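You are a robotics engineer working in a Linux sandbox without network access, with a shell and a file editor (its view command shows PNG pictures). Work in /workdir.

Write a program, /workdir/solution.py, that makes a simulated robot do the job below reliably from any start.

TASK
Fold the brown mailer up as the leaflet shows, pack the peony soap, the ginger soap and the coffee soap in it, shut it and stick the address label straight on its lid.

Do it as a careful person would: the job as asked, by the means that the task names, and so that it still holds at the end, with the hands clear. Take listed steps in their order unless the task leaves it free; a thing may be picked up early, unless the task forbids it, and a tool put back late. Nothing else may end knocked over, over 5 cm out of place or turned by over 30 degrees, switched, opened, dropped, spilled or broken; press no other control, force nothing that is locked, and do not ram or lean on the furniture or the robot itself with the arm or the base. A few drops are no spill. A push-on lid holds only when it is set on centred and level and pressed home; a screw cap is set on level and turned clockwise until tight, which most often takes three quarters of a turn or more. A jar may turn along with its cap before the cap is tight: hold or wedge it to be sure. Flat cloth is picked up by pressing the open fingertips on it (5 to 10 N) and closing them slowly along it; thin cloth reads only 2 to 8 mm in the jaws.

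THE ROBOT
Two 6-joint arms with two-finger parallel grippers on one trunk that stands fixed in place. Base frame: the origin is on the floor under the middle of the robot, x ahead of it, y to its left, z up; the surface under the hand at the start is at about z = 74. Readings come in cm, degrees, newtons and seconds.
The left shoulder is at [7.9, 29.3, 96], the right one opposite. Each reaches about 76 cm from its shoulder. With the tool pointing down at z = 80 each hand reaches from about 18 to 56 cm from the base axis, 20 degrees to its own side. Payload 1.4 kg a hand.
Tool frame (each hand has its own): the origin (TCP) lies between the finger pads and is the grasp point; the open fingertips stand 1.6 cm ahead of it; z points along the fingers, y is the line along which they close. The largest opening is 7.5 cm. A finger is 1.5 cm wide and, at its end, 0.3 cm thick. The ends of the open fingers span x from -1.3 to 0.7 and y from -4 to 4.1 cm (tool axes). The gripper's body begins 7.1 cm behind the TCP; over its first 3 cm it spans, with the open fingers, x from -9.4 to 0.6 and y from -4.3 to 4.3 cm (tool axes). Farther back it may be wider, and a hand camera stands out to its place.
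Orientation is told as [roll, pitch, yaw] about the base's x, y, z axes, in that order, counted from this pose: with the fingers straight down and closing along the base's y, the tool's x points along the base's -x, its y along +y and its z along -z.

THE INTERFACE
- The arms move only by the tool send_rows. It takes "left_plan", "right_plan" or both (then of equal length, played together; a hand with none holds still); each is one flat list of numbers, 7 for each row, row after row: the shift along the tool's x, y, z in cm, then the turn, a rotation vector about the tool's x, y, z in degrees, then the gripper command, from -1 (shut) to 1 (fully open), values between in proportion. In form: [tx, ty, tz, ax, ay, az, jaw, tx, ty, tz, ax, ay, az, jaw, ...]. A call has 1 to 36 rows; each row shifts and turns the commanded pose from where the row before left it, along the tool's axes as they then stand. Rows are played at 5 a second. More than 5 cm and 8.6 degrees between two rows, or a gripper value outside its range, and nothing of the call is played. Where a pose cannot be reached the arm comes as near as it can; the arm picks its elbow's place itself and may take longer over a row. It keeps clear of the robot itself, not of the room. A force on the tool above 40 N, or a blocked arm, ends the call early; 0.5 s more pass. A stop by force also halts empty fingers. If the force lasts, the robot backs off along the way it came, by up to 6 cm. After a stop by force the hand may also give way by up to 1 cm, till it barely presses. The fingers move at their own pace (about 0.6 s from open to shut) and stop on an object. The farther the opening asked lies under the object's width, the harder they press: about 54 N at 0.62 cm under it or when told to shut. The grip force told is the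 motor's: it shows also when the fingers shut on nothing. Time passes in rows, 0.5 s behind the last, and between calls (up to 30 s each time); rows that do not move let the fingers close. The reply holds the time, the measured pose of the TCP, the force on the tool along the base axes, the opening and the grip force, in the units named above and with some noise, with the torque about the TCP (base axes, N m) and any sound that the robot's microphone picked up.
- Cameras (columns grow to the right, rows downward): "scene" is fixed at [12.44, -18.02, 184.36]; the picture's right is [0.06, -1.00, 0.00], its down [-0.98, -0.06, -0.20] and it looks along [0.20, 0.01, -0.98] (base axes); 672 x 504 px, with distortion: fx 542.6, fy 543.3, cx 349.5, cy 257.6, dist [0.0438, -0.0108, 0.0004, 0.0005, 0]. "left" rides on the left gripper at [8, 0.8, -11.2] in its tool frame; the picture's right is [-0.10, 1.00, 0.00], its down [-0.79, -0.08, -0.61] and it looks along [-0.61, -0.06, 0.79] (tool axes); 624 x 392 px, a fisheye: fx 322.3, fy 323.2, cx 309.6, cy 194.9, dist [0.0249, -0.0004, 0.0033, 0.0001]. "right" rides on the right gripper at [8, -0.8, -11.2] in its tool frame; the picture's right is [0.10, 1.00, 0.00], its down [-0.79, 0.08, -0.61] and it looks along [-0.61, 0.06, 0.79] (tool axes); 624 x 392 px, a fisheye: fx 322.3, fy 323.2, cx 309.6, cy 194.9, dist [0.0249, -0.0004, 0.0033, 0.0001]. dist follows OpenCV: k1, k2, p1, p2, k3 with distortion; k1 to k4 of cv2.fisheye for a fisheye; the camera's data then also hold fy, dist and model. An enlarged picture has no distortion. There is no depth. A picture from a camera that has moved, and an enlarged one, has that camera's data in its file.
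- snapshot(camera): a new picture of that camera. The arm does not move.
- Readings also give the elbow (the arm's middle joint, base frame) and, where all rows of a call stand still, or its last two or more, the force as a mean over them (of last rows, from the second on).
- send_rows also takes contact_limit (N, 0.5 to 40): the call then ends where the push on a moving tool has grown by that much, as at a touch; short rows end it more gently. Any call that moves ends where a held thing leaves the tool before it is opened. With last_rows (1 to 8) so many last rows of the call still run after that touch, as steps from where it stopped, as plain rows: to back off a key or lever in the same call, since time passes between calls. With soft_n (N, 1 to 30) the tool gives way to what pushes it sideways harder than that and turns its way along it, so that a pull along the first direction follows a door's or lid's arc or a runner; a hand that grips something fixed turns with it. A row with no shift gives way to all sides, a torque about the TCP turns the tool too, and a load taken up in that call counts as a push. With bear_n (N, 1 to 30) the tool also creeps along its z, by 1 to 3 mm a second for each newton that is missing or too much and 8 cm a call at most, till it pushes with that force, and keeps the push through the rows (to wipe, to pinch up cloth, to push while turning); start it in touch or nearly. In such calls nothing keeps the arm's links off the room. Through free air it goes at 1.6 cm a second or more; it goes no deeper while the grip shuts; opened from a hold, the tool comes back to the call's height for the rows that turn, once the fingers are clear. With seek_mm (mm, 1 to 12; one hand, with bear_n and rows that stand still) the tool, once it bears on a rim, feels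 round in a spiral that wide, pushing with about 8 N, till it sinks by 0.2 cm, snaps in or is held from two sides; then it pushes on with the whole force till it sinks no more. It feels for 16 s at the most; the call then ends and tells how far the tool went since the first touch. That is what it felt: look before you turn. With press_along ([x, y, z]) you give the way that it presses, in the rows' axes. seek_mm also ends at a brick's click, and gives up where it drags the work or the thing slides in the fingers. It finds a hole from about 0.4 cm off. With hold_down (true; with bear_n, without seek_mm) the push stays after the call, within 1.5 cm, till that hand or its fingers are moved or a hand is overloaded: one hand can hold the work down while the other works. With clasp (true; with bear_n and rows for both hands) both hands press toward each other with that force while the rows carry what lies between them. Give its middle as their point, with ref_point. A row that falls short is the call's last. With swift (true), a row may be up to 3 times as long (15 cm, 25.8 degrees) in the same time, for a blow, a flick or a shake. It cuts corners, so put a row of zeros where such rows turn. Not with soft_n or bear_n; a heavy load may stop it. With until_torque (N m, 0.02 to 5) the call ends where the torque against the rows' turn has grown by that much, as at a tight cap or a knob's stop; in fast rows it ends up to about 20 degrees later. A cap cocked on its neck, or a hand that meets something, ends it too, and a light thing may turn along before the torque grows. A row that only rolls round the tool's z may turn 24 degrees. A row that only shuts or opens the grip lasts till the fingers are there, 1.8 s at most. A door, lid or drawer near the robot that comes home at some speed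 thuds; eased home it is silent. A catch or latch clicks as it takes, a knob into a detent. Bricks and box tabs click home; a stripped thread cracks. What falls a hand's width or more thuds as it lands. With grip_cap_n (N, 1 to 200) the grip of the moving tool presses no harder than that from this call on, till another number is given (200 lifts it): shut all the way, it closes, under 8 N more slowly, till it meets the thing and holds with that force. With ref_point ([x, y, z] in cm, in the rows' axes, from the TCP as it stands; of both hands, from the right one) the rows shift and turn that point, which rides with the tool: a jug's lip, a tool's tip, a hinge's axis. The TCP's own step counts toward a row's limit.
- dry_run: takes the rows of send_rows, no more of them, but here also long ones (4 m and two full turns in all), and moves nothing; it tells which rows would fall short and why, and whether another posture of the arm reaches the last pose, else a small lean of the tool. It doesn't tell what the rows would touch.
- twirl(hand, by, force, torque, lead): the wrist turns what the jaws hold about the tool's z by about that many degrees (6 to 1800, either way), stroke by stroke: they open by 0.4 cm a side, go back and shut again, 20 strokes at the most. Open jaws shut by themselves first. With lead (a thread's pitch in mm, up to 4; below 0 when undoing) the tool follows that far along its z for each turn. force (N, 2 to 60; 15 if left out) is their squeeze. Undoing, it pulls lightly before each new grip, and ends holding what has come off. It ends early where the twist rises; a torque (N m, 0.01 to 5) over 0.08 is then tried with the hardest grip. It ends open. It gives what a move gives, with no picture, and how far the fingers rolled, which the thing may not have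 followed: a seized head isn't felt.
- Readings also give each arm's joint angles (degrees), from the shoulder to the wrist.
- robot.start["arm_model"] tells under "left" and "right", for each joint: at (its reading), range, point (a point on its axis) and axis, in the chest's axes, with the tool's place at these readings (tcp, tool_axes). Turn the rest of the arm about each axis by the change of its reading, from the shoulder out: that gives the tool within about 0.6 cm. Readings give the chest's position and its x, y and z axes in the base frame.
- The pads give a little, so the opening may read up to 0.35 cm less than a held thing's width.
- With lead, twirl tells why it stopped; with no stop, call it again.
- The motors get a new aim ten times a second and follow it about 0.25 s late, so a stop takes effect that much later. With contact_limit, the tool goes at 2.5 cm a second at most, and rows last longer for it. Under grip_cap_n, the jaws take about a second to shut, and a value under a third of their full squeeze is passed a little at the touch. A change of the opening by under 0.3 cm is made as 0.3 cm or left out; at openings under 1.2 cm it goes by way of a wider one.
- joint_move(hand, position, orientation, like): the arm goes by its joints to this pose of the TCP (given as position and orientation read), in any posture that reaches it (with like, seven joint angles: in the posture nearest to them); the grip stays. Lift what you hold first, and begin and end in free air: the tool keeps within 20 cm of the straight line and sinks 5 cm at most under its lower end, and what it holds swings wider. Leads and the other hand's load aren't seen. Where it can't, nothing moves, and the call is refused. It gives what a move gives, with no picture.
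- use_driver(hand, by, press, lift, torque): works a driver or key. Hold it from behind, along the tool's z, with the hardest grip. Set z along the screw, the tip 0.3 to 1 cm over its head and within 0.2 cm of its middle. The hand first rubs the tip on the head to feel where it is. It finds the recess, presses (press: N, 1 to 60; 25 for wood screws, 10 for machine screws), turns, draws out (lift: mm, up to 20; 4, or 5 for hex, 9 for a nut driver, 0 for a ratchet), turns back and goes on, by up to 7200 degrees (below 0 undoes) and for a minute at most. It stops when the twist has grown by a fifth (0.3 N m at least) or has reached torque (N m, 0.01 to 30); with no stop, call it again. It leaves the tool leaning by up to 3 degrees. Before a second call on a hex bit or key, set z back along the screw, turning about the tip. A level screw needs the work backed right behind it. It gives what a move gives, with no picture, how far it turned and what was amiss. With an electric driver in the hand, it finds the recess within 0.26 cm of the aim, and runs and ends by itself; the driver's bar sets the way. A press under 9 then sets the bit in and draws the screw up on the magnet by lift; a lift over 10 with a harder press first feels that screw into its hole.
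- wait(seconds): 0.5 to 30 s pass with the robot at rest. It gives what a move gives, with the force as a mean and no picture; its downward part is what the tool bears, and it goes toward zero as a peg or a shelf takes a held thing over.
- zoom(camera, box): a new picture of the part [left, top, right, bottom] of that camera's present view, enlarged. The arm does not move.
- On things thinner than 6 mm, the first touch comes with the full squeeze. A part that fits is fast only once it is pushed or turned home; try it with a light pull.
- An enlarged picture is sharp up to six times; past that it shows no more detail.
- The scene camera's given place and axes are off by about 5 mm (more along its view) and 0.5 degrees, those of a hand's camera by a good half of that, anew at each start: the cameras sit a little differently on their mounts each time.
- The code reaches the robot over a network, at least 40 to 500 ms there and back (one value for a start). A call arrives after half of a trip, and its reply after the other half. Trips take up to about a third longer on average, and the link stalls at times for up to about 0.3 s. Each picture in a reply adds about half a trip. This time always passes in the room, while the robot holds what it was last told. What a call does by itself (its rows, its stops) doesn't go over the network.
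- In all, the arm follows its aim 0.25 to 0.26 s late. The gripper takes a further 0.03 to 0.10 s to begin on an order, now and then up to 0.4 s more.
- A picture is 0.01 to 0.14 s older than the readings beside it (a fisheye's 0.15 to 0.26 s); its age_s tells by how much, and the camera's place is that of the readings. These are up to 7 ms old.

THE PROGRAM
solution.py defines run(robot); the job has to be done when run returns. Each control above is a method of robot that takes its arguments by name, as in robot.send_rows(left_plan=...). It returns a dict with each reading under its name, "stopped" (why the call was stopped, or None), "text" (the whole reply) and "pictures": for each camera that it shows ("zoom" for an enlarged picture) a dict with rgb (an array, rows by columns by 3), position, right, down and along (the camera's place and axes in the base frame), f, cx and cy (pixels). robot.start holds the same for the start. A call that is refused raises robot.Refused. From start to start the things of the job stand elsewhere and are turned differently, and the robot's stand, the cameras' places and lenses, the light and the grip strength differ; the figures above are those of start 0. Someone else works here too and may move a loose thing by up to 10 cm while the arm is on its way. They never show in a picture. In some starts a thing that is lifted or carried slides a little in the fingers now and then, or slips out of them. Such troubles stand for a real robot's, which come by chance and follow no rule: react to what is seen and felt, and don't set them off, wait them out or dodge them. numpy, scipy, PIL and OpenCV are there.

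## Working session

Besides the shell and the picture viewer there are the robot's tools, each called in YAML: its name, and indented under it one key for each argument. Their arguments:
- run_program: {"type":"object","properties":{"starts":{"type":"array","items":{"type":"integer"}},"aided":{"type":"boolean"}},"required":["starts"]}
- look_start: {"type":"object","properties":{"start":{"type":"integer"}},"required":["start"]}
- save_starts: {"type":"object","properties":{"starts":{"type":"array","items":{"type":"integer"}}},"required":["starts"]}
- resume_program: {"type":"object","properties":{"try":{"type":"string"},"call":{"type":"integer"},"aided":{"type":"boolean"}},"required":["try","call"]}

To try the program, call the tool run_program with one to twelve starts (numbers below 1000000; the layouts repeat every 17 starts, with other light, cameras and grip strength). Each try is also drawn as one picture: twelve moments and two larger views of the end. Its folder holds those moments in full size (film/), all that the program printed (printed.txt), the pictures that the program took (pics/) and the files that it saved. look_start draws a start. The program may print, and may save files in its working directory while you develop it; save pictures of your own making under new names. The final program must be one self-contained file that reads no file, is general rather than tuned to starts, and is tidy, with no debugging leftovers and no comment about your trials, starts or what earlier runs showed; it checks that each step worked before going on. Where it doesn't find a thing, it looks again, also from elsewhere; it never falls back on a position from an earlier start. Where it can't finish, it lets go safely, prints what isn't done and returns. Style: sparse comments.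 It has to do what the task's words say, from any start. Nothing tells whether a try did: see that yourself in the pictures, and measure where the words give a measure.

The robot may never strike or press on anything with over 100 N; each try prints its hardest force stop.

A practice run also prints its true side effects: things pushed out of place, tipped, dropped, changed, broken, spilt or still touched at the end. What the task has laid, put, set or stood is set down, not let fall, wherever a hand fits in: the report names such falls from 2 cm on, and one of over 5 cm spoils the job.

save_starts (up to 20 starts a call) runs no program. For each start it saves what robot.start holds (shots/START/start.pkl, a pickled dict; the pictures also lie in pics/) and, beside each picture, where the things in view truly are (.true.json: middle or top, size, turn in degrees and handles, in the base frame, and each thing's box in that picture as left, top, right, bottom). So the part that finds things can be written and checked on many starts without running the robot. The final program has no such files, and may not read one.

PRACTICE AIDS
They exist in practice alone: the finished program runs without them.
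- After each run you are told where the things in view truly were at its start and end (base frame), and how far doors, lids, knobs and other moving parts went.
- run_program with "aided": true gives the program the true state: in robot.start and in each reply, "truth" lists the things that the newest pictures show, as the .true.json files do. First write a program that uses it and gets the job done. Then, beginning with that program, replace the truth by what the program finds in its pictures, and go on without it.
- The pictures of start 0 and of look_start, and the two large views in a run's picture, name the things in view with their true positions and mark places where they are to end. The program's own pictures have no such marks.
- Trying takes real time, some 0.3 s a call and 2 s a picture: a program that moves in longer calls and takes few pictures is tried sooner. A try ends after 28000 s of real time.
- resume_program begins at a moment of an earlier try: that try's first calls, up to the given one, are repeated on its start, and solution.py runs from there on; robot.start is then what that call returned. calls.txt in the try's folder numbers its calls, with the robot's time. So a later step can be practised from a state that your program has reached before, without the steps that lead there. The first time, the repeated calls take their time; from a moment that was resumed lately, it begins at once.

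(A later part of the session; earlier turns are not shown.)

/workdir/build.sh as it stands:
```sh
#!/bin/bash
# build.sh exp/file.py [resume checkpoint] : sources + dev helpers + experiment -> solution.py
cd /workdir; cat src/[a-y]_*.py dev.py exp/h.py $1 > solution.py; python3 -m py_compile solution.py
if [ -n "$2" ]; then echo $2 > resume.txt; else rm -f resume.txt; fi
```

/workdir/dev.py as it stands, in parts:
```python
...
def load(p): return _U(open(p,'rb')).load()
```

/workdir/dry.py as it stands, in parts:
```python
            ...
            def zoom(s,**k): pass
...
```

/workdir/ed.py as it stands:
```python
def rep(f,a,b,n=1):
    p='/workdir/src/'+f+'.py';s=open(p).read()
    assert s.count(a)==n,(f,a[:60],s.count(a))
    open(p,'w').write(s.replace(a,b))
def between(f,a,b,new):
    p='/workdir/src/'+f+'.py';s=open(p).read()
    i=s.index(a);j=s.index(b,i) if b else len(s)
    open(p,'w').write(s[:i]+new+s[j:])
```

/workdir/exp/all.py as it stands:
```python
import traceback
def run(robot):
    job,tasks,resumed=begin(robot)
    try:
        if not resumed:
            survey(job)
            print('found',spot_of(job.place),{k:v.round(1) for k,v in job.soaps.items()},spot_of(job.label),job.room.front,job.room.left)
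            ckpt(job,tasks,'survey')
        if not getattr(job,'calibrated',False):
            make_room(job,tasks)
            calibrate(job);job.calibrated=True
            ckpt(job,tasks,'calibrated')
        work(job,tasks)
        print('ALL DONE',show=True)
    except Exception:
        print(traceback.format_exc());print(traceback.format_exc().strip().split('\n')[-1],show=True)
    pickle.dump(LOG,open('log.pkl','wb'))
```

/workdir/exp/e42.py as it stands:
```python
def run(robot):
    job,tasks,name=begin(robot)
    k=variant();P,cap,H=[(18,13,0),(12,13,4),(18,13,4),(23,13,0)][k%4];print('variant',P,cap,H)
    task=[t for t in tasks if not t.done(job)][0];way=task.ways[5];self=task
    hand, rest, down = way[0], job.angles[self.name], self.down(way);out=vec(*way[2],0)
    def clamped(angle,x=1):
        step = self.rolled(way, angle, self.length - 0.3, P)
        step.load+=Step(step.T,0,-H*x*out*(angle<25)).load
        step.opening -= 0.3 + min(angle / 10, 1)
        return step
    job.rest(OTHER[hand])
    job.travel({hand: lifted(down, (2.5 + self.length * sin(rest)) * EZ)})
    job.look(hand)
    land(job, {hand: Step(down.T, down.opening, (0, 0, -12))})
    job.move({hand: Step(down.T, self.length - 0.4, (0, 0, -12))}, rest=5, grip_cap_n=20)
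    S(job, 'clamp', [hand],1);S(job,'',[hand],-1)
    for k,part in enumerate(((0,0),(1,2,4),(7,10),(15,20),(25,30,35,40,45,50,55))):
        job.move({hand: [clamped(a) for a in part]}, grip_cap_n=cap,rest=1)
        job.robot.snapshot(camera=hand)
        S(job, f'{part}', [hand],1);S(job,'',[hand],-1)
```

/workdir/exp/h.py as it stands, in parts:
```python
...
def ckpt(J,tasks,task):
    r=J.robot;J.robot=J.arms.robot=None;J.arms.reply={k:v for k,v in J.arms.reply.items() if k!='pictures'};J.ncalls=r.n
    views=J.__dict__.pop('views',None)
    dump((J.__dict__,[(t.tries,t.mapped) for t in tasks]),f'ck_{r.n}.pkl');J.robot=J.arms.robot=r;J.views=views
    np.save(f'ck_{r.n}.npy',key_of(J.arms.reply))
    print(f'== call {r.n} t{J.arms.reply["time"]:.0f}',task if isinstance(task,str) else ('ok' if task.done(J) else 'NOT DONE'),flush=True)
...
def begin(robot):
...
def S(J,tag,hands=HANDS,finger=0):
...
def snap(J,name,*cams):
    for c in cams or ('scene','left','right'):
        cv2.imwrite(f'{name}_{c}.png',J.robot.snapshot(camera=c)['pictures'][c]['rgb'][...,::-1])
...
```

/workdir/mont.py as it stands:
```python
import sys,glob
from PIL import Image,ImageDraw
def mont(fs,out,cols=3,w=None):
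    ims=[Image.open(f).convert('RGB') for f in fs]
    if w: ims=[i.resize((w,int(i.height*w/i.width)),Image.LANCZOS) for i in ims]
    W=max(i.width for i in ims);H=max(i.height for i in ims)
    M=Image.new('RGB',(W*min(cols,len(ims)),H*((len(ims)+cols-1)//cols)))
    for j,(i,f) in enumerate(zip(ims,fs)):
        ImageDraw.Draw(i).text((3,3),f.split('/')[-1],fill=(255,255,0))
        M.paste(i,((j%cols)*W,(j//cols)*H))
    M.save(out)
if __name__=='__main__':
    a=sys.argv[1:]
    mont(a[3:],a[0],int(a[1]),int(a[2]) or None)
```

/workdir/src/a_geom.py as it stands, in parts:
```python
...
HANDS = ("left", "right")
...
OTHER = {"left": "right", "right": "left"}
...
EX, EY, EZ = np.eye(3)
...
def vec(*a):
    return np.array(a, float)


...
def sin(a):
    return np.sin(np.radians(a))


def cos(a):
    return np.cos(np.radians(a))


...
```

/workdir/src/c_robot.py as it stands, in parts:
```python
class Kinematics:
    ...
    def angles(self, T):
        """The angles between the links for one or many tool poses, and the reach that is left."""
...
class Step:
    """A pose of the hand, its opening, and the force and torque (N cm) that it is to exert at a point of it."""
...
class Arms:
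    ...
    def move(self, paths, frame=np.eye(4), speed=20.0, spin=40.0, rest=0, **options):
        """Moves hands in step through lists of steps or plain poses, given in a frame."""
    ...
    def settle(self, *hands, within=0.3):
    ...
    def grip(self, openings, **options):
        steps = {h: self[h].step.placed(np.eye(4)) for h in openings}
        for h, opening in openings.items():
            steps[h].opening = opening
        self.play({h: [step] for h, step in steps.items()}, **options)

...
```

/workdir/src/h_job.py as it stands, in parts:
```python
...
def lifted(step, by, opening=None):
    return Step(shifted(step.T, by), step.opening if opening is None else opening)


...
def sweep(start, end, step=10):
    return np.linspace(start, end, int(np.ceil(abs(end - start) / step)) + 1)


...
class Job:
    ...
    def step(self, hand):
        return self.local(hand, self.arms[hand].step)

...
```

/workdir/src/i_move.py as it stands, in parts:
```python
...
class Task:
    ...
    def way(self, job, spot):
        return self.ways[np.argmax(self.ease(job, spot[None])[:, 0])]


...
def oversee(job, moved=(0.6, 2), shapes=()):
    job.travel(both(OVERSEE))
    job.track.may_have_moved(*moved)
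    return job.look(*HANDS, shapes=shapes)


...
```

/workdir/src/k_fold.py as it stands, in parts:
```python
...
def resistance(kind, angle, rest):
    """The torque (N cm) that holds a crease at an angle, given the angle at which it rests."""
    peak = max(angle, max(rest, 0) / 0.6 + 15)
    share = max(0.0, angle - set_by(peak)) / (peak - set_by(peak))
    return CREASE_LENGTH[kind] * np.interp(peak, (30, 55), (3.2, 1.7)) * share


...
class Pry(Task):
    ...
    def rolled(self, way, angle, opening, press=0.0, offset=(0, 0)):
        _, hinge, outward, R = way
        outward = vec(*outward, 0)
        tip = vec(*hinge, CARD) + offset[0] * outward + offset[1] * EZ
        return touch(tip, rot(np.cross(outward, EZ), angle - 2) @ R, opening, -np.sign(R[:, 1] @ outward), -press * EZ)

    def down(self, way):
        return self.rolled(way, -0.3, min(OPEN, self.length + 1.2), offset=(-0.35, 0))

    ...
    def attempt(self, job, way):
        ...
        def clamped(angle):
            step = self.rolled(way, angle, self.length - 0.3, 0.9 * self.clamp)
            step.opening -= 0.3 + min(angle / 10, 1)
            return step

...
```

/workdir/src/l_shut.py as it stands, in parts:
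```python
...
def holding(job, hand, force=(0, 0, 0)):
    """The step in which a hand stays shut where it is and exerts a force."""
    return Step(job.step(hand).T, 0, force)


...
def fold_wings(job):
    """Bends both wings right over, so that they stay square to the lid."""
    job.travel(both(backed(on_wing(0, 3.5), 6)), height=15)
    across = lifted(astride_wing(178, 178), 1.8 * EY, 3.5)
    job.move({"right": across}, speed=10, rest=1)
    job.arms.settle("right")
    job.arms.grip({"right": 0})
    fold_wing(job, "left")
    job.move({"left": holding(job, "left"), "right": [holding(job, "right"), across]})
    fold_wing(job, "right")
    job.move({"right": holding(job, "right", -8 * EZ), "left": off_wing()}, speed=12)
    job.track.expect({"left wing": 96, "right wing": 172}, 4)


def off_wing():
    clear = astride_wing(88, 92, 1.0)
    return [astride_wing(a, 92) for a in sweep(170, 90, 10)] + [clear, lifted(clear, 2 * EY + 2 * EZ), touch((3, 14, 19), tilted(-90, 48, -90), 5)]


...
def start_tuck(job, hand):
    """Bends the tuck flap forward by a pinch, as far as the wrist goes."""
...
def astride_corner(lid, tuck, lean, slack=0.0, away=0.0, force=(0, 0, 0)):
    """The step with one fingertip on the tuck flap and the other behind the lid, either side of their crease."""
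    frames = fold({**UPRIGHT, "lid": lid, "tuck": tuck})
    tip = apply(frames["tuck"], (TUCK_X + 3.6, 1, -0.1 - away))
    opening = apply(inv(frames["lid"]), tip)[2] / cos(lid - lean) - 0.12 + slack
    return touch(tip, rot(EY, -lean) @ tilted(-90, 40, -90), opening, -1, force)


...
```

```bash
cd /workdir && python3 - <<'E'
from ed import *
rep('k_fold','''            step = self.rolled(way, angle, self.length - 0.3, 0.9 * self.clamp)
''','''            step = self.rolled(way, angle, self.length - 0.3, np.interp(angle, (15, 35), (press, 0.9 * self.clamp)))
''')
rep('k_fold','''        hand, rest, down = way[0], job.angles[self.name], self.down(way)
''','''        hand, rest, down = way[0], job.angles[self.name], self.down(way)
        press = 18 + 2 * (self.tries % 3)
''')
rep('l_shut','''    job.move({"right": holding(job, "right", -8 * EZ), "left": off_wing()}, speed=12)
''','''    loose = Step(job.step("right").T, 1.7)
    job.move({"right": [loose, loose, lifted(across, vec(-0.2, 0.2, -0.5), 1.7)], "left": holding(job, "left")}, speed=5, rest=1)
    job.arms.grip({"right": 0})
    S(job, 'regrip')
    job.move({"right": holding(job, "right", -8 * EZ), "left": off_wing()}, speed=12)
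''')
E
./build.sh exp/all.py
```

```text
(no output)
```

resume_program:
  try: "074_start1"
  call: 281
  aided: true

```text
start 1: the program ran to its end; ended at 718 s after 82 calls; force stops 0; side effects: coffee soap was let fall 2 cm into its place; picture: runs/081_start1/film.png
truly, at the start (base frame, cm): brown mailer middle [46.1, -0.1, 74.1], turned -91.0 degrees; peony soap middle [30.3, 29.5, 75.0], turned -85.0 degrees; brown mailer inside top [46.5, -0.2, 74.3], turned -91.0 degrees; ginger soap middle [38.9, 29.1, 75.0], turned -59.0 degrees; coffee soap middle [65.8, 25.4, 75.0], turned 155.0 degrees; address label middle [48.2, -31.2, 81.6], turned -115.0 degrees; brown mailer left front ear middle [37.0, 13.1, 74.1], turned to -0.0 degrees (shut 90.0, open 0.0); brown mailer left inner wall middle [46.3, 21.5, 74.1], turned to 0.0 degrees (shut 90.0, open 0.0); brown mailer left wall top middle [46.2, 17.8, 74.1], turned to 0.0 degrees (shut 90.0, open 0.0); brown mailer front wall middle [36.8, -0.1, 74.1], turned to 0.0 degrees (shut 90.0, open 0.0); brown mailer right front ear middle [36.8, -13.2, 74.1], turned to -0.0 degrees (shut 90.0, open 0.0); brown mailer left outer wall middle [46.2, 14.1, 74.1], turned to -0.0 degrees (shut 90.0, open 0.0); brown mailer right outer wall middle [45.9, -14.4, 74.1], turned to -0.0 degrees (shut 90.0, open 0.0); brown mailer right wall top middle [45.9, -18.1, 74.1], turned to 0.0 degrees (shut 90.0, open 0.0); brown mailer left back ear middle [55.4, 12.9, 74.1], turned to 0.0 degrees (shut 90.0, open 0.0); brown mailer right inner wall middle [45.9, -21.8, 74.1], turned to 0.0 degrees (shut 90.0, open 0.0)
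truly, at the end (base frame, cm): brown mailer middle [31.7, 2.1, 74.1], turned -94.0 degrees; peony soap middle [33.6, 7.8, 75.3], turned 176.0 degrees; ginger soap middle [33.1, 2.2, 75.3], turned -4.0 degrees; coffee soap middle [32.3, -3.7, 75.3], turned 176.0 degrees; address label middle [48.2, -31.2, 81.5], turned -115.0 degrees; brown mailer left wall top middle [32.5, 12.6, 81.0], turned to 87.3 degrees (shut 90.0, open 0.0); brown mailer left lid wing middle [32.0, 11.2, 82.1], turned to 102.9 degrees (shut 90.0, open 0.0); brown mailer right wall top middle [30.9, -8.4, 81.0], turned to 85.2 degrees (shut 90.0, open 0.0); brown mailer right lid wing middle [30.6, -7.0, 82.1], turned to 102.9 degrees (shut 90.0, open 0.0); brown mailer left outer wall middle [32.6, 12.9, 77.6], turned to 89.6 degrees (shut 90.0, open 0.0); brown mailer left inner wall middle [32.5, 12.2, 77.6], turned to 92.1 degrees (shut 90.0, open 0.0); brown mailer right outer wall middle [30.9, -8.7, 77.6], turned to 89.6 degrees (shut 90.0, open 0.0); brown mailer right inner wall middle [30.9, -8.0, 77.7], turned to 94.2 degrees (shut 90.0, open 0.0); brown mailer tuck flap middle [25.0, 2.6, 87.7], turned to 28.2 degrees (shut 90.0, open 0.0); brown mailer lid middle [32.7, 2.0, 84.2], turned to 54.7 degrees (shut 90.0, open 0.0); brown mailer front wall middle [25.9, 2.6, 77.5], turned to 90.5 degrees (shut 90.0, open 0.0)
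truly, parts that move: brown mailer left front ear turns from 90 (shut) to 0 (open) degrees: -0 at the start, -0 to 89.5 on the way, 89.5 at the end; brown mailer left inner wall turns from 90 (shut) to 0 (open) degrees: 0 at the start, 0 to 92.1 on the way, 92.1 at the end; brown mailer left wall top turns from 90 (shut) to 0 (open) degrees: 0 at the start, 0 to 88.1 on the way, 87.3 at the end; brown mailer front wall turns from 90 (shut) to 0 (open) degrees: 0 at the start, 0 to 90.5 on the way, 90.5 at the end; brown mailer right front ear turns from 90 (shut) to 0 (open) degrees: -0 at the start, -0 to 89.5 on the way, 89.5 at the end; brown mailer left outer wall turns from 90 (shut) to 0 (open) degrees: -0 at the start, -0 to 89.6 on the way, 89.6 at the end; brown mailer right outer wall turns from 90 (shut) to 0 (open) degrees: -0 at the start, -0 to 89.6 on the way, 89.6 at the end; brown mailer right wall top turns from 90 (shut) to 0 (open) degrees: 0 at the start, 0 to 86.1 on the way, 85.2 at the end
resumed from /workdir/runs/074_start1/ck_281.npy 0.0
ALL DONE
```

```bash
cd /workdir && tail -n +2 runs/081_start1/log.txt | cut -c1-230
```

```text
plan M[0.1 0.2] -1 F89 li91 lt88 rfe90 ri93 ro90 rt86 
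* the lid is not shut way 0 ease 8 at [ 37.45 0.55 -10.17] M[0.1 0.2] -1  
  look284 [444 653] [ 37.5   0.5 -10. ] [ 0.1  0.2 -1. ] rt90/86 ri90/93
seek 1.62 1.62 M[0.1 0.2] -1 lfe90 lo90 
turned l[ 3.7 10.8 13.1] e[-0.2 0.1 -0. ][-0. 0. 2.] x[-2. 0. 1.] w0.2 g54 r[ 6. 8. 14.1] e[ 0.2 -0.2 0.1][-0. -0. -0.] x[ 0. 1. -8.] w0.2 g54 M[0.2 0.3] 0 lbe90 lw65 
start l[ 3.4 12.1 14. ] e[ 0. -0. -0.][ 0. -0. 0.] x[-0. -0. 0.] w3.9 r[ 5.8 8. 14.1] e[ 0.2 -0.2 0.1][-0. -0. -0.] x[ 0. 1. -8.] w0.2 g54 M[0.2 0.3] 0  
swept l[ 2.6 9.7 14.4] e[ 0. -0.3 0.4][-0. 0. 0.] x[ 0. -2. -0.] w4.7 r[ 5.8 8. 14.1] e[ 0.2 -0.2 0.1][-0. -0. -0.] x[-0. -3. -8.] w0.2 g54 M[0.2 0.3] 0 lw98 
swept l[ 2.8 7.1 14.5] e[-0.4 -0.6 0.5][-1. 1. -0.] x[ 1. -3. -1.] w3.6 r[ 5.8 8. 14.1] e[ 0.2 -0.2 0.1][-0. -0. -0.] x[-0. -3. -8.] w0.2 g54 M[0.2 0.3] 0 lw136 
swept l[ 5.1 6.8 14.4] e[-0.2 0.5 0.4][-0. 1. 0.] x[ 1. -3. -3.] w0.7 g26 r[ 5.7 8. 14. ] e[ 0.1 -0.1 -0. ][-0. -0. -0.] x[-0. 1. -8.] w0.2 g54 M[0.2 0.3] 0 lw172 
turned l[ 5.4 6.3 14.2] e[-0.4 -0.1 0.2][-0. 0. -1.] x[ 1. -0. -8.] w0.6 g54 r[ 4.1 11.1 13.2] e[0.2 0.5 0.1][-0. -0. 3.] x[ 3. -3. -5.] w0.2 g54 M[ 0.2 -0.5] 0 rw68 
start l[ 5.1 6.3 14.2] e[-0.3 -0.1 0.2][-0. 0. -0.] x[ 1. -0. -8.] w0.6 g53 r[ 3.3 12.1 14. ] e[-0. -0.1 -0. ][-0. -0. -0.] x[-1. -0. 0.] w3.9 M[ 0.2 -0.5] 0 rw70 
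swept l[ 5.1 6.1 14.3] e[-0.3 -0.2 0.3][-0. 0. -1.] x[ 1. -2. -8.] w0.6 g54 r[ 1.8 9.7 13.9] e[-0.7 -0.3 -0.1][-1. 1. -1.] x[ 1. -1. 0.] w4.7 M[ 0.2 -0.5] 0 rw108 
swept l[ 5.1 6.1 14.3] e[-0.3 -0.2 0.3][-0. 0. -1.] x[ 1. -3. -8.] w0.6 g54 r[ 2.5 7.1 14.5] e[-0.6 -0.6 0.5][-2. 1. -2.] x[ 1. -3. -1.] w3.6 M[ 0.2 -0.5] 1 rw140 
swept l[ 5. 6.3 14.3] e[-0.4 -0.1 0.2][-0. 0. -1.] x[ 1. -0. -8.] w0.6 g54 r[ 5.1 6.5 14.4] e[-0.2 0.2 0.3][-0. 0. -0.] x[ 1. -1. -1.] w0.8 g42 M[ 0.2 -0.4] 0 rw172 
regrip l[ 5.7 6.3 14.5] e[-0.1 -0.1 0.5][-1. -1. -1.] x[ 1. 0. -0.] w0.6 g54 r[ 5.8 8. 13.9] e[ 0.2 -0.4 0.3][-1. -1. -1.] x[-1. 2. 0.] w0.6 g54 M[ 0.6 -0.4] 0  
turned l[ 4.1 1. 18.5] e[-0.1 0.5 -0.3][-1. 2. 1.] x[-1. 0. -2.] w0.2 g55 M[ 0.8 -0.3] 0 B90 lw104 L3 T72 
start l[ 5.3 1. 22.4] e[ 0.1 -0. 0.1][-0. -0. 0.] x[ 1. -1. -3.] w3.2 M[ 0.8 -0.2] 0 T35 
t49 l[ 3.6 1.2 21.3] e[0.6 0.2 0.5][ 0. -2. 0.] x[-3. -0. -2.] w4.6 r[ 5.4 8.4 13.3] e[ 0.1 0.1 -0.2][-1. -1. -1.] x[ 2. -0. -6.] w0.5 g54 M[ 0.6 -0.4] -2 T40 
t68 l[ 3.1 1.3 20.9] e[0.9 0.3 1.1][-1. -2. 0.] x[-3. -1. -9.] w5.1 r[ 5.5 8.4 13.3] e[ 0.3 0. -0.2][-1. -3. -2.] x[ 2. 0. -5.] w0.5 g54 M[ 0.7 -0.5] -1 T47 
t87 l[ 3.1 1.3 20.6] e[1.4 0.3 2. ][-1. -4. 1.] x[ -1. -2. -12.] w5.7 r[ 5.5 8.4 13.4] e[ 0.2 0.1 -0.1][-1. -3. -2.] x[-1. -1. -6.] w0.5 g54 M[ 0.7 -0.5] -1 T52 
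t102 l[ 4.8 1.1 19.3] e[3.1 0.1 1.6][-3. -8. 1.] x[ -3. -2. -13.] w5.1 r[ 5.3 8.3 13.5] e[ 0.1 -0. -0.1][-1. -2. -2.] x[-1. -0. -6.] w0.5 g54 M[ 0.6 -0.4] -1 L1 T53 
t116 l[ 5.3 1. 19.1] e[3.4 0. 2.3][ -3. -10. 1.] x[ -3. -2. -13.] w3.5 r[ 5.3 8.3 13.5] e[ 0. -0. -0.1][-1. -2. -1.] x[-1. -1. -6.] w0.5 g54 M[ 0.5 -0.3] -1  
corner l[ 3.1 1.7 18.3] e[1.2 0.7 1.5][ 0. -4. 1.] x[-1. -2. -9.] w3.5 M[0.2 0.3] 4 L12 rw103 T30 
stop r[8.8 1.3 3.4] e[-0.1 0.2 -0.5][ 0. 1. -0.] x[ 0. -1. -1.] w5.0 M[0.1 0.2] 4 L34 
low44 l[-0.3 2. 13. ] e[3.2 1. 1.1][ 1. -6. 2.] x[ 3. -5. -9.] w3.8 r[4.4 1.7 4.1] e[-2. 0.2 -0.4][ 1. 5. -0.] x[-1. -0. 0.] w5.0 M[-1.7 0.3] 5  
low56 l[-1.4 1.8 11.6] e[3. 0.8 1.8][ 1. -6. 3.] x[ 6. -6. -10.] w3.8 r[4. 1.8 4.1] e[-2.4 0.3 -0.4][ 2. 6. -0.] x[-2. 0. -0.] w5.0 M[-2. 0.3] 5 L47 
low66 l[-1.9 1.6 10.2] e[2.8 0.6 2.2][ 0. -6. 3.] x[ 8. -6. -9.] w3.8 r[3.9 1.8 4.1] e[-2.5 0.3 -0.4][ 2. 6. -0.] x[-2. -0. -0.] w5.0 M[-2.1 0.3] 5 L59 
opened l[-0.8 0.8 10.6] e[ 1. -0.2 1.1][-1. -2. 1.] x[-1. -0. -5.] w6.8 M[-5.5 -0.2] 7 L78 
pressed l[-0.9 0.7 9.3] e[ 1.4 -0.3 2.6][-3. -1. 3.] x[ 11. -11. -29.] w7.1 M[-5.5 -0.2] 7  
  look335 [261 497] [31.8  0.9 -1.8] [ 0.2  0.3 -0.2] rw100/103 rt90/85 lw100/103 ri90/94
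seek 0.30 0.69 M[0.2 0.3] -0  
== call 335 t665 ok
plan M[0.2 0.3] -0  
* the label is not on the lid way 0 ease -11 at [31.77 0.86 -1.76] M[0.2 0.3] -0  
label [-0.31 0.56 0.55 -0.02 0.67 1.06] 0.81 M[0.2 0.3] -0 L46 
label [-0.01 -0.31 -0.1 0.02 0.02 -0.09] 0.94 M[0.2 0.3] -0  
  look347 [ 69 190] [31.7  0.9 -1.8] [ 0.3  0.3 -0.2] T88/30 L94/46 rw100/103 rt90/85 lw100/103 ri90/94
seek 0.43 0.43 M[0.3 0.3] -0  
  !! 351 |left hand out of reach, approached as far as the arm can: row 10 (row 10: the arm would meet the robot's body; short by 0.4 cm and 0.0 degrees)
  !! 355 |left hand out of reach, approached as far as the arm can: row 5 (row 5: the arm would meet the robot's body; short by 1.6 cm and 2.0 degrees)
  !! 357 |left hand out of reach, approached as far as the arm can: row 7 (row 7: the arm would meet the robot's body; short by 0.4 cm and 0.0 degrees)
  look363 [360 585] [31.5  1.8 -3.5] [ 0.2  0.3 -0.5] lw100/103 rt90/85 rw100/103 li90/92 ri90/94 T88/28
seek 1.11 1.11 M[0.2 0.3] -0 T28 
== call 363 t718 ok
ALL DONE
```

```bash
cd /workdir && ls runs/069*; grep -E "^(t[0-9]|start|corner|turned|stop|low|open|press)" runs/069_start10/printed.txt | cut -c1-220; grep -n "" runs/081_start1/calls.txt | sed -n '305,335p' | cut -c1-150
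```

```text
calls.txt
ck_shut.pkl
film
film.png
log.pkl
pics
printed.txt
solution.py
stop r[8.9 1.3 2.5] e[ 0. 0.2 -1.4][ 1. -0. -0.] x[-0. 0. 2.] w5.0 M[0.3 0.1] -2 L23 ri92 ro90 
low44 l[-2.8 1.4 12.7] e[0.8 0.4 0.8][ 0. -2. 0.] x[ 5. -3. -9.] w3.9 g13 r[6.2 1.8 3.1] e[-0.3 0.3 -1.4][ 1. 0. -0.] x[-4. 0. 2.] w4.9 M[0.3 0.1] -2 L39 
low56 l[-3.8 1.4 10.7] e[0.7 0.4 1. ][ 1. -1. 1.] x[ 8. -5. -11.] w3.9 g11 r[6.1 1.8 3.1] e[-0.3 0.3 -1.4][ 1. 1. -0.] x[-4. 0. 1.] w4.9 M[0.3 0.1] -2 L51 
low66 l[-4.2 1.4 8.6] e[0.5 0.4 0.7][ 1. -1. 1.] x[ 10. -6. -10.] w3.8 g8 r[6.2 1.7 3.1] e[-0.3 0.2 -1.4][ 1. 0. -0.] x[-5. 0. 1.] w4.9 M[0.3 0.1] -2 tilt2 z74.3 L64 
opened l[-1.5 1.6 9.4] e[ 0.4 0.6 -0.2][ 1. -1. 1.] x[-2. 0. -3.] w6.8 M[-0.8 -0. ] -5 L71 T103 
pressed l[-3. 2.1 6.5] e[-0.7 1.1 -0.2][2. 2. 1.] x[ 3. -4. -18.] w7.2 M[-1.6 0.1] -4 L92 T88 
305:305 608.5 s send_rows
306:306 610.5 s send_rows
307:307 611.6 s send_rows
308:308 615.2 s send_rows
309:309 617.5 s send_rows
310:310 619.2 s send_rows
311:311 620.2 s send_rows
312:312 621.2 s send_rows
313:313 622.3 s send_rows
314:314 626.5 s send_rows
315:315 630.1 s send_rows
316:316 632.5 s send_rows
317:317 633.5 s send_rows
318:318 635.3 s send_rows
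319:319 636.9 s send_rows
320:320 638.5 s send_rows
321:321 639.9 s send_rows
322:322 641.2 s send_rows
323:323 645.0 s send_rows
324:324 647.0 s send_rows
325:325 650.1 s send_rows
326:326 651.8 s send_rows
327:327 652.9 s send_rows
328:328 654.1 s send_rows
329:329 655.9 s send_rows
330:330 658.3 s send_rows
331:331 660.3 s send_rows
332:332 661.9 s send_rows
333:333 665.3 s send_rows
334:334 665.3 s snapshot
335:335 665.4 s snapshot
```

```bash
cd /workdir && ls runs/081_start1/film; cat dev.py | head -80
```

```text
00_552s.png
01_552s.png
02_582s.png
03_582s.png
04_615s.png
05_615s.png
06_650s.png
07_650s.png
08_687s.png
09_687s.png
10_718s.png
11_718s.png
# development helpers (not part of the final program)
import pickle, time as _time, json as _json, os as _os
np.set_printoptions(precision=2, suppress=True, linewidth=200)
LONG={'left front ear':'left front ear','right front ear':'right front ear','left back ear':'left back ear','right back ear':'right back ear','left outer wall':'left outer','right outer wall':'right outer','left wall top':'left top','right wall top':'right top','left inner wall':'left inner','right inner wall':'right inner','front wall':'front','back wall':'back','lid':'lid','tuck flap':'tuck','left lid wing':'left wing','right lid wing':'right wing'}
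def short(n): return ''.join(w[0] for w in n.split()) if ' ' in n else n[0].upper()
def truth_of(reply): return {t['name']:t for t in reply.get('truth',[]) or []}
def true_angles(reply): return {LONG[n[13:]]:t['now'] for n,t in truth_of(reply).items() if n[13:] in LONG and 'now' in t}
def true_box(reply):
    t=truth_of(reply).get('brown mailer')
    if not t: return None
    B=on_table(*t['centre'][:2],t['yaw']+90)
    ax=[np.cross(t2['axis'],EZ) if n[13:]=='front wall' else None for n,t2 in truth_of(reply).items() if n[13:]=='front wall']
    return B
def fmt_angles(a): return ' '.join(f'{short(k)}{v:.0f}' for k,v in sorted(a.items()) if abs(v)>=.5)
def notes_of(r): return ' '.join('|'+l[:170] for l in r.get('text','').split('\n') if l.strip() and not l.startswith(('time','left_','right_','chest','left joints','right joints','stops so far')))
def overlay(view,path=None,arms=None):
    im=np.ascontiguousarray(view.camera.rgb.copy())
    if view.hidden is not None:
        cs,_=cv2.findContours(view.hidden,cv2.RETR_LIST,cv2.CHAIN_APPROX_NONE);cv2.drawContours(im,cs,-1,(255,0,255),1)
    im=cv2.resize(im,None,fx=2,fy=2,interpolation=cv2.INTER_CUBIC)
    for uv,n,d,w in zip(*getattr(view,'last',[])):
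        c=(0,255,0) if w>.2 and abs(d)<1.5 else (255,0,0)
        cv2.circle(im,tuple(np.int32((uv*2+.5)*8)),12,c,-1,cv2.LINE_AA,3)
    if path: cv2.imwrite(path,im[...,::-1])
    return im
class _P(pickle.Pickler):
    def persistent_id(s,o): return o.__name__ if isinstance(o,type) and globals().get(o.__name__) is o and o.__name__!='Rotation' else None
class _U(pickle.Unpickler):
    def persistent_load(s,n): return globals()[n]
def dump(o,p):
    with open(p,'wb') as f: _P(f).dump(o)
def load(p): return _U(open(p,'rb')).load()
```

```bash
cd /workdir && for r in 066 067 068; do echo $r; grep -E "^(t[0-9]|start|corner|turned)" runs/${r}_start10/printed.txt | cut -c1-220; done; cat > exp/e43.py <<'E'
def run(robot):
    job,tasks,name=begin(robot);hand='left'
    oversee(job);fold_wings(job);start_tuck(job,hand);ckpt(job,tasks,'tuck')
    rest, lid, bent = job.angles["tuck"], job.angles["lid"], 116
    start = astride_corner(lid, rest, 5, 2.5, 1.4)
    job.move({hand: [lifted(start, 3 * EZ + 4 * EY), start]}, speed=10, rest=1)
    job.arms.settle(hand)
    S(job, 'start', [hand], -1);snap(job,'a')
    for k,part in enumerate(np.array_split(sweep(rest, bent, 5), 5)[:3]):
        arc = [astride_corner(lid + t / 30, t, np.interp(t, (rest, 100), (5, -12)), np.interp(t, (95, bent), (2, 0)),
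                              force=vec(-cos(min(t, 90)), 0, -sin(t)) * resistance("tuck", t, rest) / 4.2) for t in part]
        job.move({hand: arc, OTHER[hand]: [holding(job, OTHER[hand], (-step.load[0], 0, -4)) for step in arc]}, rest=1)
        S(job, f't{part[-1]:.0f}', HANDS, -1);snap(job,f't{k}')
E
./build.sh exp/e43.py
```

```text
066
turned l[ 3.8 10.7 13.2] e[-0.1 0.1 0.1][-0. 1. 2.] x[-1. -0. 1.] w0.2 g60 r[ 5.7 8.3 10.9] e[-0.1 0.2 -0.9][ 1. 0. -1.] x[ 1. -0. -6.] w0.2 g60 M[-0.8 -0. ] 1 tilt4 z74.5 lfe90 li97 lo90 lt82 lw64 L3 ri92 ro90 rt87 
start l[ 3.3 12. 11.9] e[-0.1 -0.2 0. ][-0. 0. 0.] x[ 1. -0. 0.] w3.9 r[ 5.7 8.5 10.9] e[ 0.1 0.4 -0.9][ 1. 0. -0.] x[ 1. -1. -6.] w0.2 g60 M[-0.6 -0.1] -0 tilt5 z74.7 lw58 rw-2 
turned l[ 5.6 5.9 11.9] e[-0.2 -0.4 0.1][-1. 0. -1.] x[ 1. 1. -8.] w0.7 g52 r[ 4. 11.1 12.5] e[ 0.1 0.5 -0.7][0. 1. 3.] x[ 1. -2. -2.] w0.2 g60 M[ 0. -0.8] 2 L-1 rw68 
start l[ 5.2 5.9 11.9] e[-0.2 -0.4 0.1][-0. 0. -1.] x[ 1. 1. -8.] w0.7 g53 r[ 2.9 12.3 11.4] e[-0.4 0.1 -0.5][ 1. 1. -0.] x[ 2. -0. 3.] w4.0 M[ 0. -0.8] 2 tilt1 z74.2 rw65 
turned l[ 4. 0.7 18.1] e[-0.1 0.2 -0.6][-0. 2. 0.] x[-1. 1. -2.] w0.2 g60 M[-0.1 -0.3] -0 B91 F90 lw104 T78 
start l[ 5.5 0.7 22.6] e[ 0.6 -0.3 0.4][-0. -1. -0.] x[0. 1. 1.] w3.5 M[-0. -0.3] -0 T39 
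t51 l[ 2.7 1. 20.5] e[-0.1 0. -0.2][ 1. 0. -0.] x[-2. -0. -1.] w4.7 r[ 5.3 6.9 11. ] e[-0.1 0.5 -0.8][ 1. -0. -1.] x[ 3. -2. -4.] w0.6 g50 M[-0. -0.3] -0 tilt1 z74.3 L1 T63 
t71 l[ 1.9 1. 18.8] e[-0.2 0. -0.8][ 1. 1. -1.] x[-1. 1. -3.] w5.2 r[ 5.5 7. 11. ] e[ 0.1 0.6 -0.8][ 1. -1. -1.] x[ 3. -2. -4.] w0.6 g50 M[-0. -0.3] -0 tilt2 z74.3 T89 
t86 l[ 2. 1. 17.6] e[ 0.2 0. -1. ][ 1. -0. -1.] x[-0. 1. -3.] w5.5 r[ 5.3 6.8 11.1] e[-0.1 0.5 -0.7][ 0. -0. -1.] x[ 1. -2. -5.] w0.6 g50 M[-0. -0.2] -0 tilt1 z74.2 T106 
t101 l[ 2.1 1.1 17.6] e[ 0.4 0.1 -0.1][ 0. -1. -0.] x[ 0. -0. -6.] w5.2 r[ 5.3 6.8 11.1] e[-0.1 0.4 -0.7][ 0. 0. -1.] x[ 0. -2. -5.] w0.6 g50 M[ 0.1 -0.2] -0 tilt1 z74.2  
t116 l[ 2.4 1.2 17.4] e[0.6 0.2 0.6][-0. -2. 0.] x[-1. -1. -8.] w3.6 g4 r[ 5.1 6.7 11.1] e[-0.3 0.4 -0.7][ 0. 0. -1.] x[ 0. -2. -5.] w0.6 g50 M[-0. -0.1] -1 T113 
corner l[ 1.8 1.1 17. ] e[-0. 0.1 0.2][ 1. -1. -0.] x[ 0. -0. -5.] w3.6 M[0.3 0.1] -2 L6 rw104 
067
068
```

resume_program:
  try: "074_start1"
  call: 281
  aided: true

```text
start 1: the program ran to its end; ended at 636 s after 49 calls; force stops 0; side effects: parcel lid is still touched; parcel flap is still touched; parcel right dust is still touched; coffee soap was let fall 2 cm into its place; picture: runs/082_start1/film.png
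truly, at the start (base frame, cm): brown mailer middle [46.1, -0.1, 74.1], turned -91.0 degrees; peony soap middle [30.3, 29.5, 75.0], turned -85.0 degrees; brown mailer inside top [46.5, -0.2, 74.3], turned -91.0 degrees; ginger soap middle [38.9, 29.1, 75.0], turned -59.0 degrees; coffee soap middle [65.8, 25.4, 75.0], turned 155.0 degrees; address label middle [48.2, -31.2, 81.6], turned -115.0 degrees; brown mailer left front ear middle [37.0, 13.1, 74.1], turned to -0.0 degrees (shut 90.0, open 0.0); brown mailer left inner wall middle [46.3, 21.5, 74.1], turned to 0.0 degrees (shut 90.0, open 0.0); brown mailer left wall top middle [46.2, 17.8, 74.1], turned to 0.0 degrees (shut 90.0, open 0.0); brown mailer front wall middle [36.8, -0.1, 74.1], turned to 0.0 degrees (shut 90.0, open 0.0); brown mailer right front ear middle [36.8, -13.2, 74.1], turned to -0.0 degrees (shut 90.0, open 0.0); brown mailer left outer wall middle [46.2, 14.1, 74.1], turned to -0.0 degrees (shut 90.0, open 0.0); brown mailer right outer wall middle [45.9, -14.4, 74.1], turned to -0.0 degrees (shut 90.0, open 0.0); brown mailer right wall top middle [45.9, -18.1, 74.1], turned to 0.0 degrees (shut 90.0, open 0.0); brown mailer left back ear middle [55.4, 12.9, 74.1], turned to 0.0 degrees (shut 90.0, open 0.0); brown mailer right inner wall middle [45.9, -21.8, 74.1], turned to 0.0 degrees (shut 90.0, open 0.0)
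truly, at the end (base frame, cm): brown mailer middle [38.7, 0.0, 74.2], turned -102.0 degrees; peony soap middle [40.8, 5.6, 75.3], turned 168.0 degrees; brown mailer inside top [39.1, 0.0, 74.4], turned -102.0 degrees; ginger soap middle [39.6, 0.2, 75.4], turned -12.0 degrees; coffee soap middle [38.3, -5.5, 75.4], turned 168.0 degrees; address label middle [48.2, -31.2, 81.6], turned -115.0 degrees; brown mailer right lid wing middle [42.1, -8.0, 86.8], turned to 172.0 degrees (shut 90.0, open 0.0); brown mailer tuck flap middle [40.7, -0.3, 93.0], turned to 75.4 degrees (shut 90.0, open 0.0); brown mailer lid middle [44.0, -1.0, 86.7], turned to 2.9 degrees (shut 90.0, open 0.0); brown mailer right wall top middle [36.5, -10.2, 81.1], turned to 85.4 degrees (shut 90.0, open 0.0); brown mailer left lid wing middle [43.5, 8.4, 86.5], turned to 103.4 degrees (shut 90.0, open 0.0); brown mailer right inner wall middle [36.6, -9.9, 77.8], turned to 94.0 degrees (shut 90.0, open 0.0); brown mailer right outer wall middle [36.4, -10.6, 77.7], turned to 89.6 degrees (shut 90.0, open 0.0); brown mailer right front ear middle [33.3, -9.5, 77.6], turned to 89.5 degrees (shut 90.0, open 0.0); brown mailer back wall middle [44.4, -1.2, 77.6], turned to 91.1 degrees (shut 90.0, open 0.0); brown mailer left wall top middle [40.9, 10.4, 81.0], turned to 87.4 degrees (shut 90.0, open 0.0)
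truly, parts that move: brown mailer left front ear turns from 90 (shut) to 0 (open) degrees: -0 at the start, -0 to 89.5 on the way, 89.5 at the end; brown mailer left inner wall turns from 90 (shut) to 0 (open) degrees: 0 at the start, 0 to 91.7 on the way, 91.7 at the end; brown mailer left wall top turns from 90 (shut) to 0 (open) degrees: 0 at the start, 0 to 88.1 on the way, 87.4 at the end; brown mailer front wall turns from 90 (shut) to 0 (open) degrees: 0 at the start, 0 to 89.5 on the way, 89.5 at the end; brown mailer right front ear turns from 90 (shut) to 0 (open) degrees: -0 at the start, -0 to 89.5 on the way, 89.5 at the end; brown mailer left outer wall turns from 90 (shut) to 0 (open) degrees: -0 at the start, -0 to 89.6 on the way, 89.6 at the end; brown mailer right outer wall turns from 90 (shut) to 0 (open) degrees: -0 at the start, -0 to 89.6 on the way, 89.6 at the end; brown mailer right wall top turns from 90 (shut) to 0 (open) degrees: 0 at the start, 0 to 86.1 on the way, 85.4 at the end
resumed from /workdir/runs/074_start1/ck_281.npy 0.0
```

```bash
cd /workdir && tail -n 7 runs/082_start1/log.txt | cut -c1-230; cd runs/082_start1; python3 ../../mont.py /tmp/m.png 3 620 a_scene.png a_left.png a_right.png t2_scene.png t2_left.png t2_right.png
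```

```text
regrip l[ 5.9 6.1 14.6] e[ 0.1 -0.2 0.5][-1. -1. -1.] x[0. 1. 0.] w0.6 g46 r[ 5.9 7.9 14. ] e[ 0.3 -0.4 0.5][-1. -2. -1.] x[-1. 2. 1.] w0.6 g54 M[ 0.8 -0.5] -0 L2 
turned l[ 4.2 1. 18.3] e[ 0. 0.5 -0.5][-0. 2. 1.] x[-4. 2. -1.] w0.2 g54 M[ 1.2 -0.2] -0 B90 lw103 L5 T69 
== call 313 t626 tuck
start l[ 5.1 1. 22.3] e[-0.1 0. -0. ][-0. 0. 0.] x[ 1. -1. -2.] w3.2 M[ 1.4 -0.2] -2 F90 L3 T33 
t49 l[ 3.3 1.2 21.1] e[0.3 0.2 0.2][ 0. -1. 0.] x[-2. -1. -3.] w4.6 r[ 5.7 8.4 12.7] e[ 0.4 0.1 -0.8][ 1. -2. -0.] x[ 0. 3. -1.] w0.5 g54 M[ 1.2 -0.2] -3 T50 
t68 l[ 2.6 1.3 20.3] e[0.4 0.3 0.5][-0. -1. 0.] x[-3. -0. -7.] w5.1 r[ 5.8 8.4 12.8] e[ 0.5 0.1 -0.8][ 1. -3. -1.] x[ 0. 3. -0.] w0.5 g54 M[ 1.3 -0.3] -2 T61 
t87 l[ 2.4 1.4 19.4] e[0.7 0.4 0.8][-0. -2. 0.] x[-1. -1. -9.] w5.7 r[ 5.6 8.4 12.9] e[ 0.4 0. -0.6][ 1. -3. -1.] x[-2. 2. -2.] w0.5 g54 M[ 1.3 -0.3] -2 T75 
```

View /tmp/m.png

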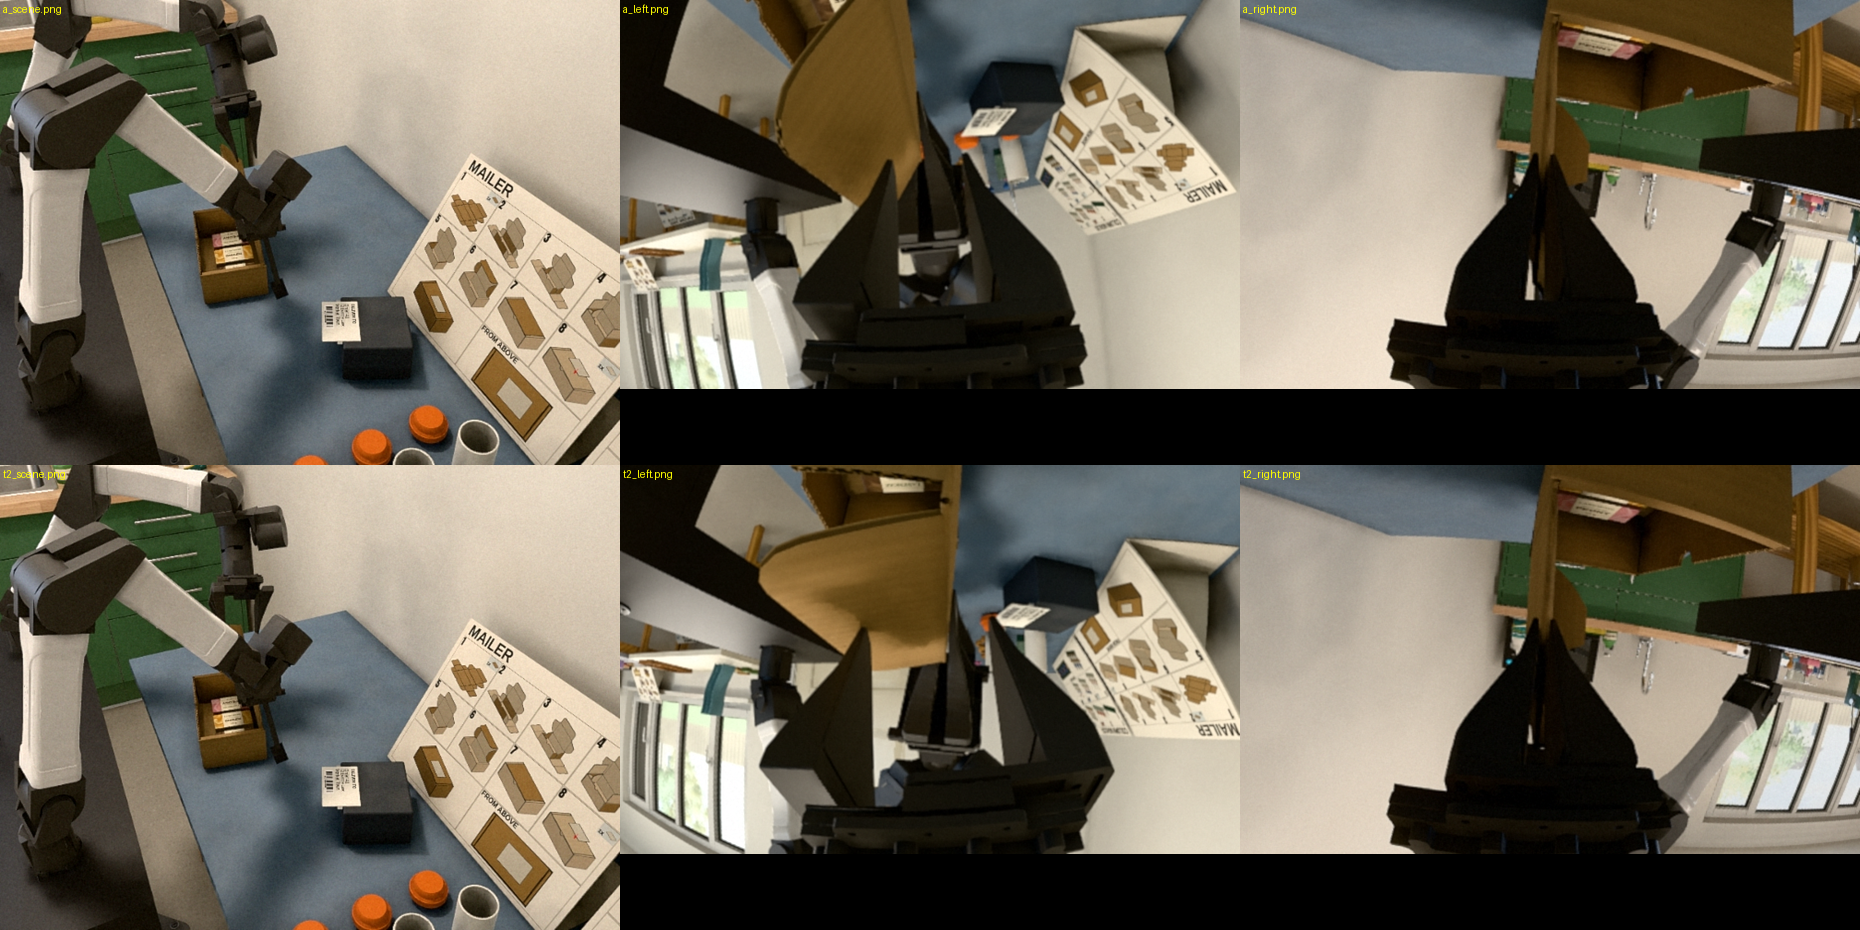

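```bash
cd /workdir && cat > exp/e44.py <<'E'
def run(robot):
    for n,c,b in (('a','left',[200,40,440,250]),('b','right',[230,60,420,330]),('c','scene',[150,80,380,330])):
        cv2.imwrite(n+'.png',robot.zoom(camera=c,box=b)['pictures']['zoom']['rgb'][...,::-1])
E
./build.sh exp/e44.py
```

```text
(no output)
```

resume_program:
  try: "081_start1"
  call: 320
  aided: true

```text
start 1: the program ran to its end; ended at 639 s after 3 calls; force stops 0; side effects: parcel lid is still touched; parcel flap is still touched; parcel right dust is still touched; coffee soap was let fall 2 cm into its place; picture: runs/083_start1/film.png
truly, at the start (base frame, cm): brown mailer middle [46.1, -0.1, 74.1], turned -91.0 degrees; peony soap middle [30.3, 29.5, 75.0], turned -85.0 degrees; brown mailer inside top [46.5, -0.2, 74.3], turned -91.0 degrees; ginger soap middle [38.9, 29.1, 75.0], turned -59.0 degrees; coffee soap middle [65.8, 25.4, 75.0], turned 155.0 degrees; address label middle [48.2, -31.2, 81.6], turned -115.0 degrees; brown mailer left front ear middle [37.0, 13.1, 74.1], turned to -0.0 degrees (shut 90.0, open 0.0); brown mailer left inner wall middle [46.3, 21.5, 74.1], turned to 0.0 degrees (shut 90.0, open 0.0); brown mailer left wall top middle [46.2, 17.8, 74.1], turned to 0.0 degrees (shut 90.0, open 0.0); brown mailer front wall middle [36.8, -0.1, 74.1], turned to 0.0 degrees (shut 90.0, open 0.0); brown mailer right front ear middle [36.8, -13.2, 74.1], turned to -0.0 degrees (shut 90.0, open 0.0); brown mailer left outer wall middle [46.2, 14.1, 74.1], turned to -0.0 degrees (shut 90.0, open 0.0); brown mailer right outer wall middle [45.9, -14.4, 74.1], turned to -0.0 degrees (shut 90.0, open 0.0); brown mailer right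 wall top middle [45.9, -18.1, 74.1], turned to 0.0 degrees (shut 90.0, open 0.0); brown mailer left back ear middle [55.4, 12.9, 74.1], turned to 0.0 degrees (shut 90.0, open 0.0); brown mailer right inner wall middle [45.9, -21.8, 74.1], turned to 0.0 degrees (shut 90.0, open 0.0)
truly, at the end (base frame, cm): brown mailer middle [38.1, -0.1, 74.2], turned -101.0 degrees; peony soap middle [40.2, 5.5, 75.3], turned 170.0 degrees; brown mailer inside top [38.5, -0.1, 74.4], turned -101.0 degrees; ginger soap middle [39.0, 0.0, 75.4], turned -10.0 degrees; coffee soap middle [37.8, -5.6, 75.4], turned 169.0 degrees; address label middle [48.2, -31.2, 81.6], turned -115.0 degrees; brown mailer right lid wing middle [41.9, -8.0, 86.8], turned to 172.0 degrees (shut 90.0, open 0.0); brown mailer tuck flap middle [40.8, -0.4, 94.2], turned to 52.1 degrees (shut 90.0, open 0.0); brown mailer lid middle [43.5, -1.0, 86.8], turned to 2.0 degrees (shut 90.0, open 0.0); brown mailer right wall top middle [36.2, -10.4, 81.1], turned to 85.4 degrees (shut 90.0, open 0.0); brown mailer left lid wing middle [42.8, 8.4, 86.6], turned to 103.4 degrees (shut 90.0, open 0.0); brown mailer right inner wall middle [36.2, -10.0, 77.8], turned to 93.9 degrees (shut 90.0, open 0.0); brown mailer right outer wall middle [36.1, -10.7, 77.7], turned to 89.6 degrees (shut 90.0, open 0.0); brown mailer back wall middle [43.8, -1.1, 77.6], turned to 90.8 degrees (shut 90.0, open 0.0); brown mailer left wall top middle [40.0, 10.3, 81.0], turned to 87.5 degrees (shut 90.0, open 0.0); brown mailer front wall middle [32.3, 1.0, 77.6], turned to 89.5 degrees (shut 90.0, open 0.0)
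truly, parts that move: brown mailer left front ear turns from 90 (shut) to 0 (open) degrees: -0 at the start, -0 to 89.5 on the way, 89.5 at the end; brown mailer left inner wall turns from 90 (shut) to 0 (open) degrees: 0 at the start, 0 to 91.6 on the way, 91.6 at the end; brown mailer left wall top turns from 90 (shut) to 0 (open) degrees: 0 at the start, 0 to 88.1 on the way, 87.5 at the end; brown mailer front wall turns from 90 (shut) to 0 (open) degrees: 0 at the start, 0 to 89.5 on the way, 89.5 at the end; brown mailer right front ear turns from 90 (shut) to 0 (open) degrees: -0 at the start, -0 to 89.5 on the way, 89.5 at the end; brown mailer left outer wall turns from 90 (shut) to 0 (open) degrees: -0 at the start, -0 to 89.6 on the way, 89.6 at the end; brown mailer right outer wall turns from 90 (shut) to 0 (open) degrees: -0 at the start, -0 to 89.6 on the way, 89.6 at the end; brown mailer right wall top turns from 90 (shut) to 0 (open) degrees: 0 at the start, 0 to 86.1 on the way, 85.4 at the end
```

```bash
cd /workdir/runs/083_start1; python3 -c "
import cv2,numpy as np
for n in 'abc':
    im=cv2.imread(n+'.png');cv2.imwrite(n+'g.png',(255*(im/255.)**0.55).astype('uint8'))
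"; python3 ../../mont.py /tmp/m.png 3 640 ag.png bg.png cg.png
```

```text
(no output)
```

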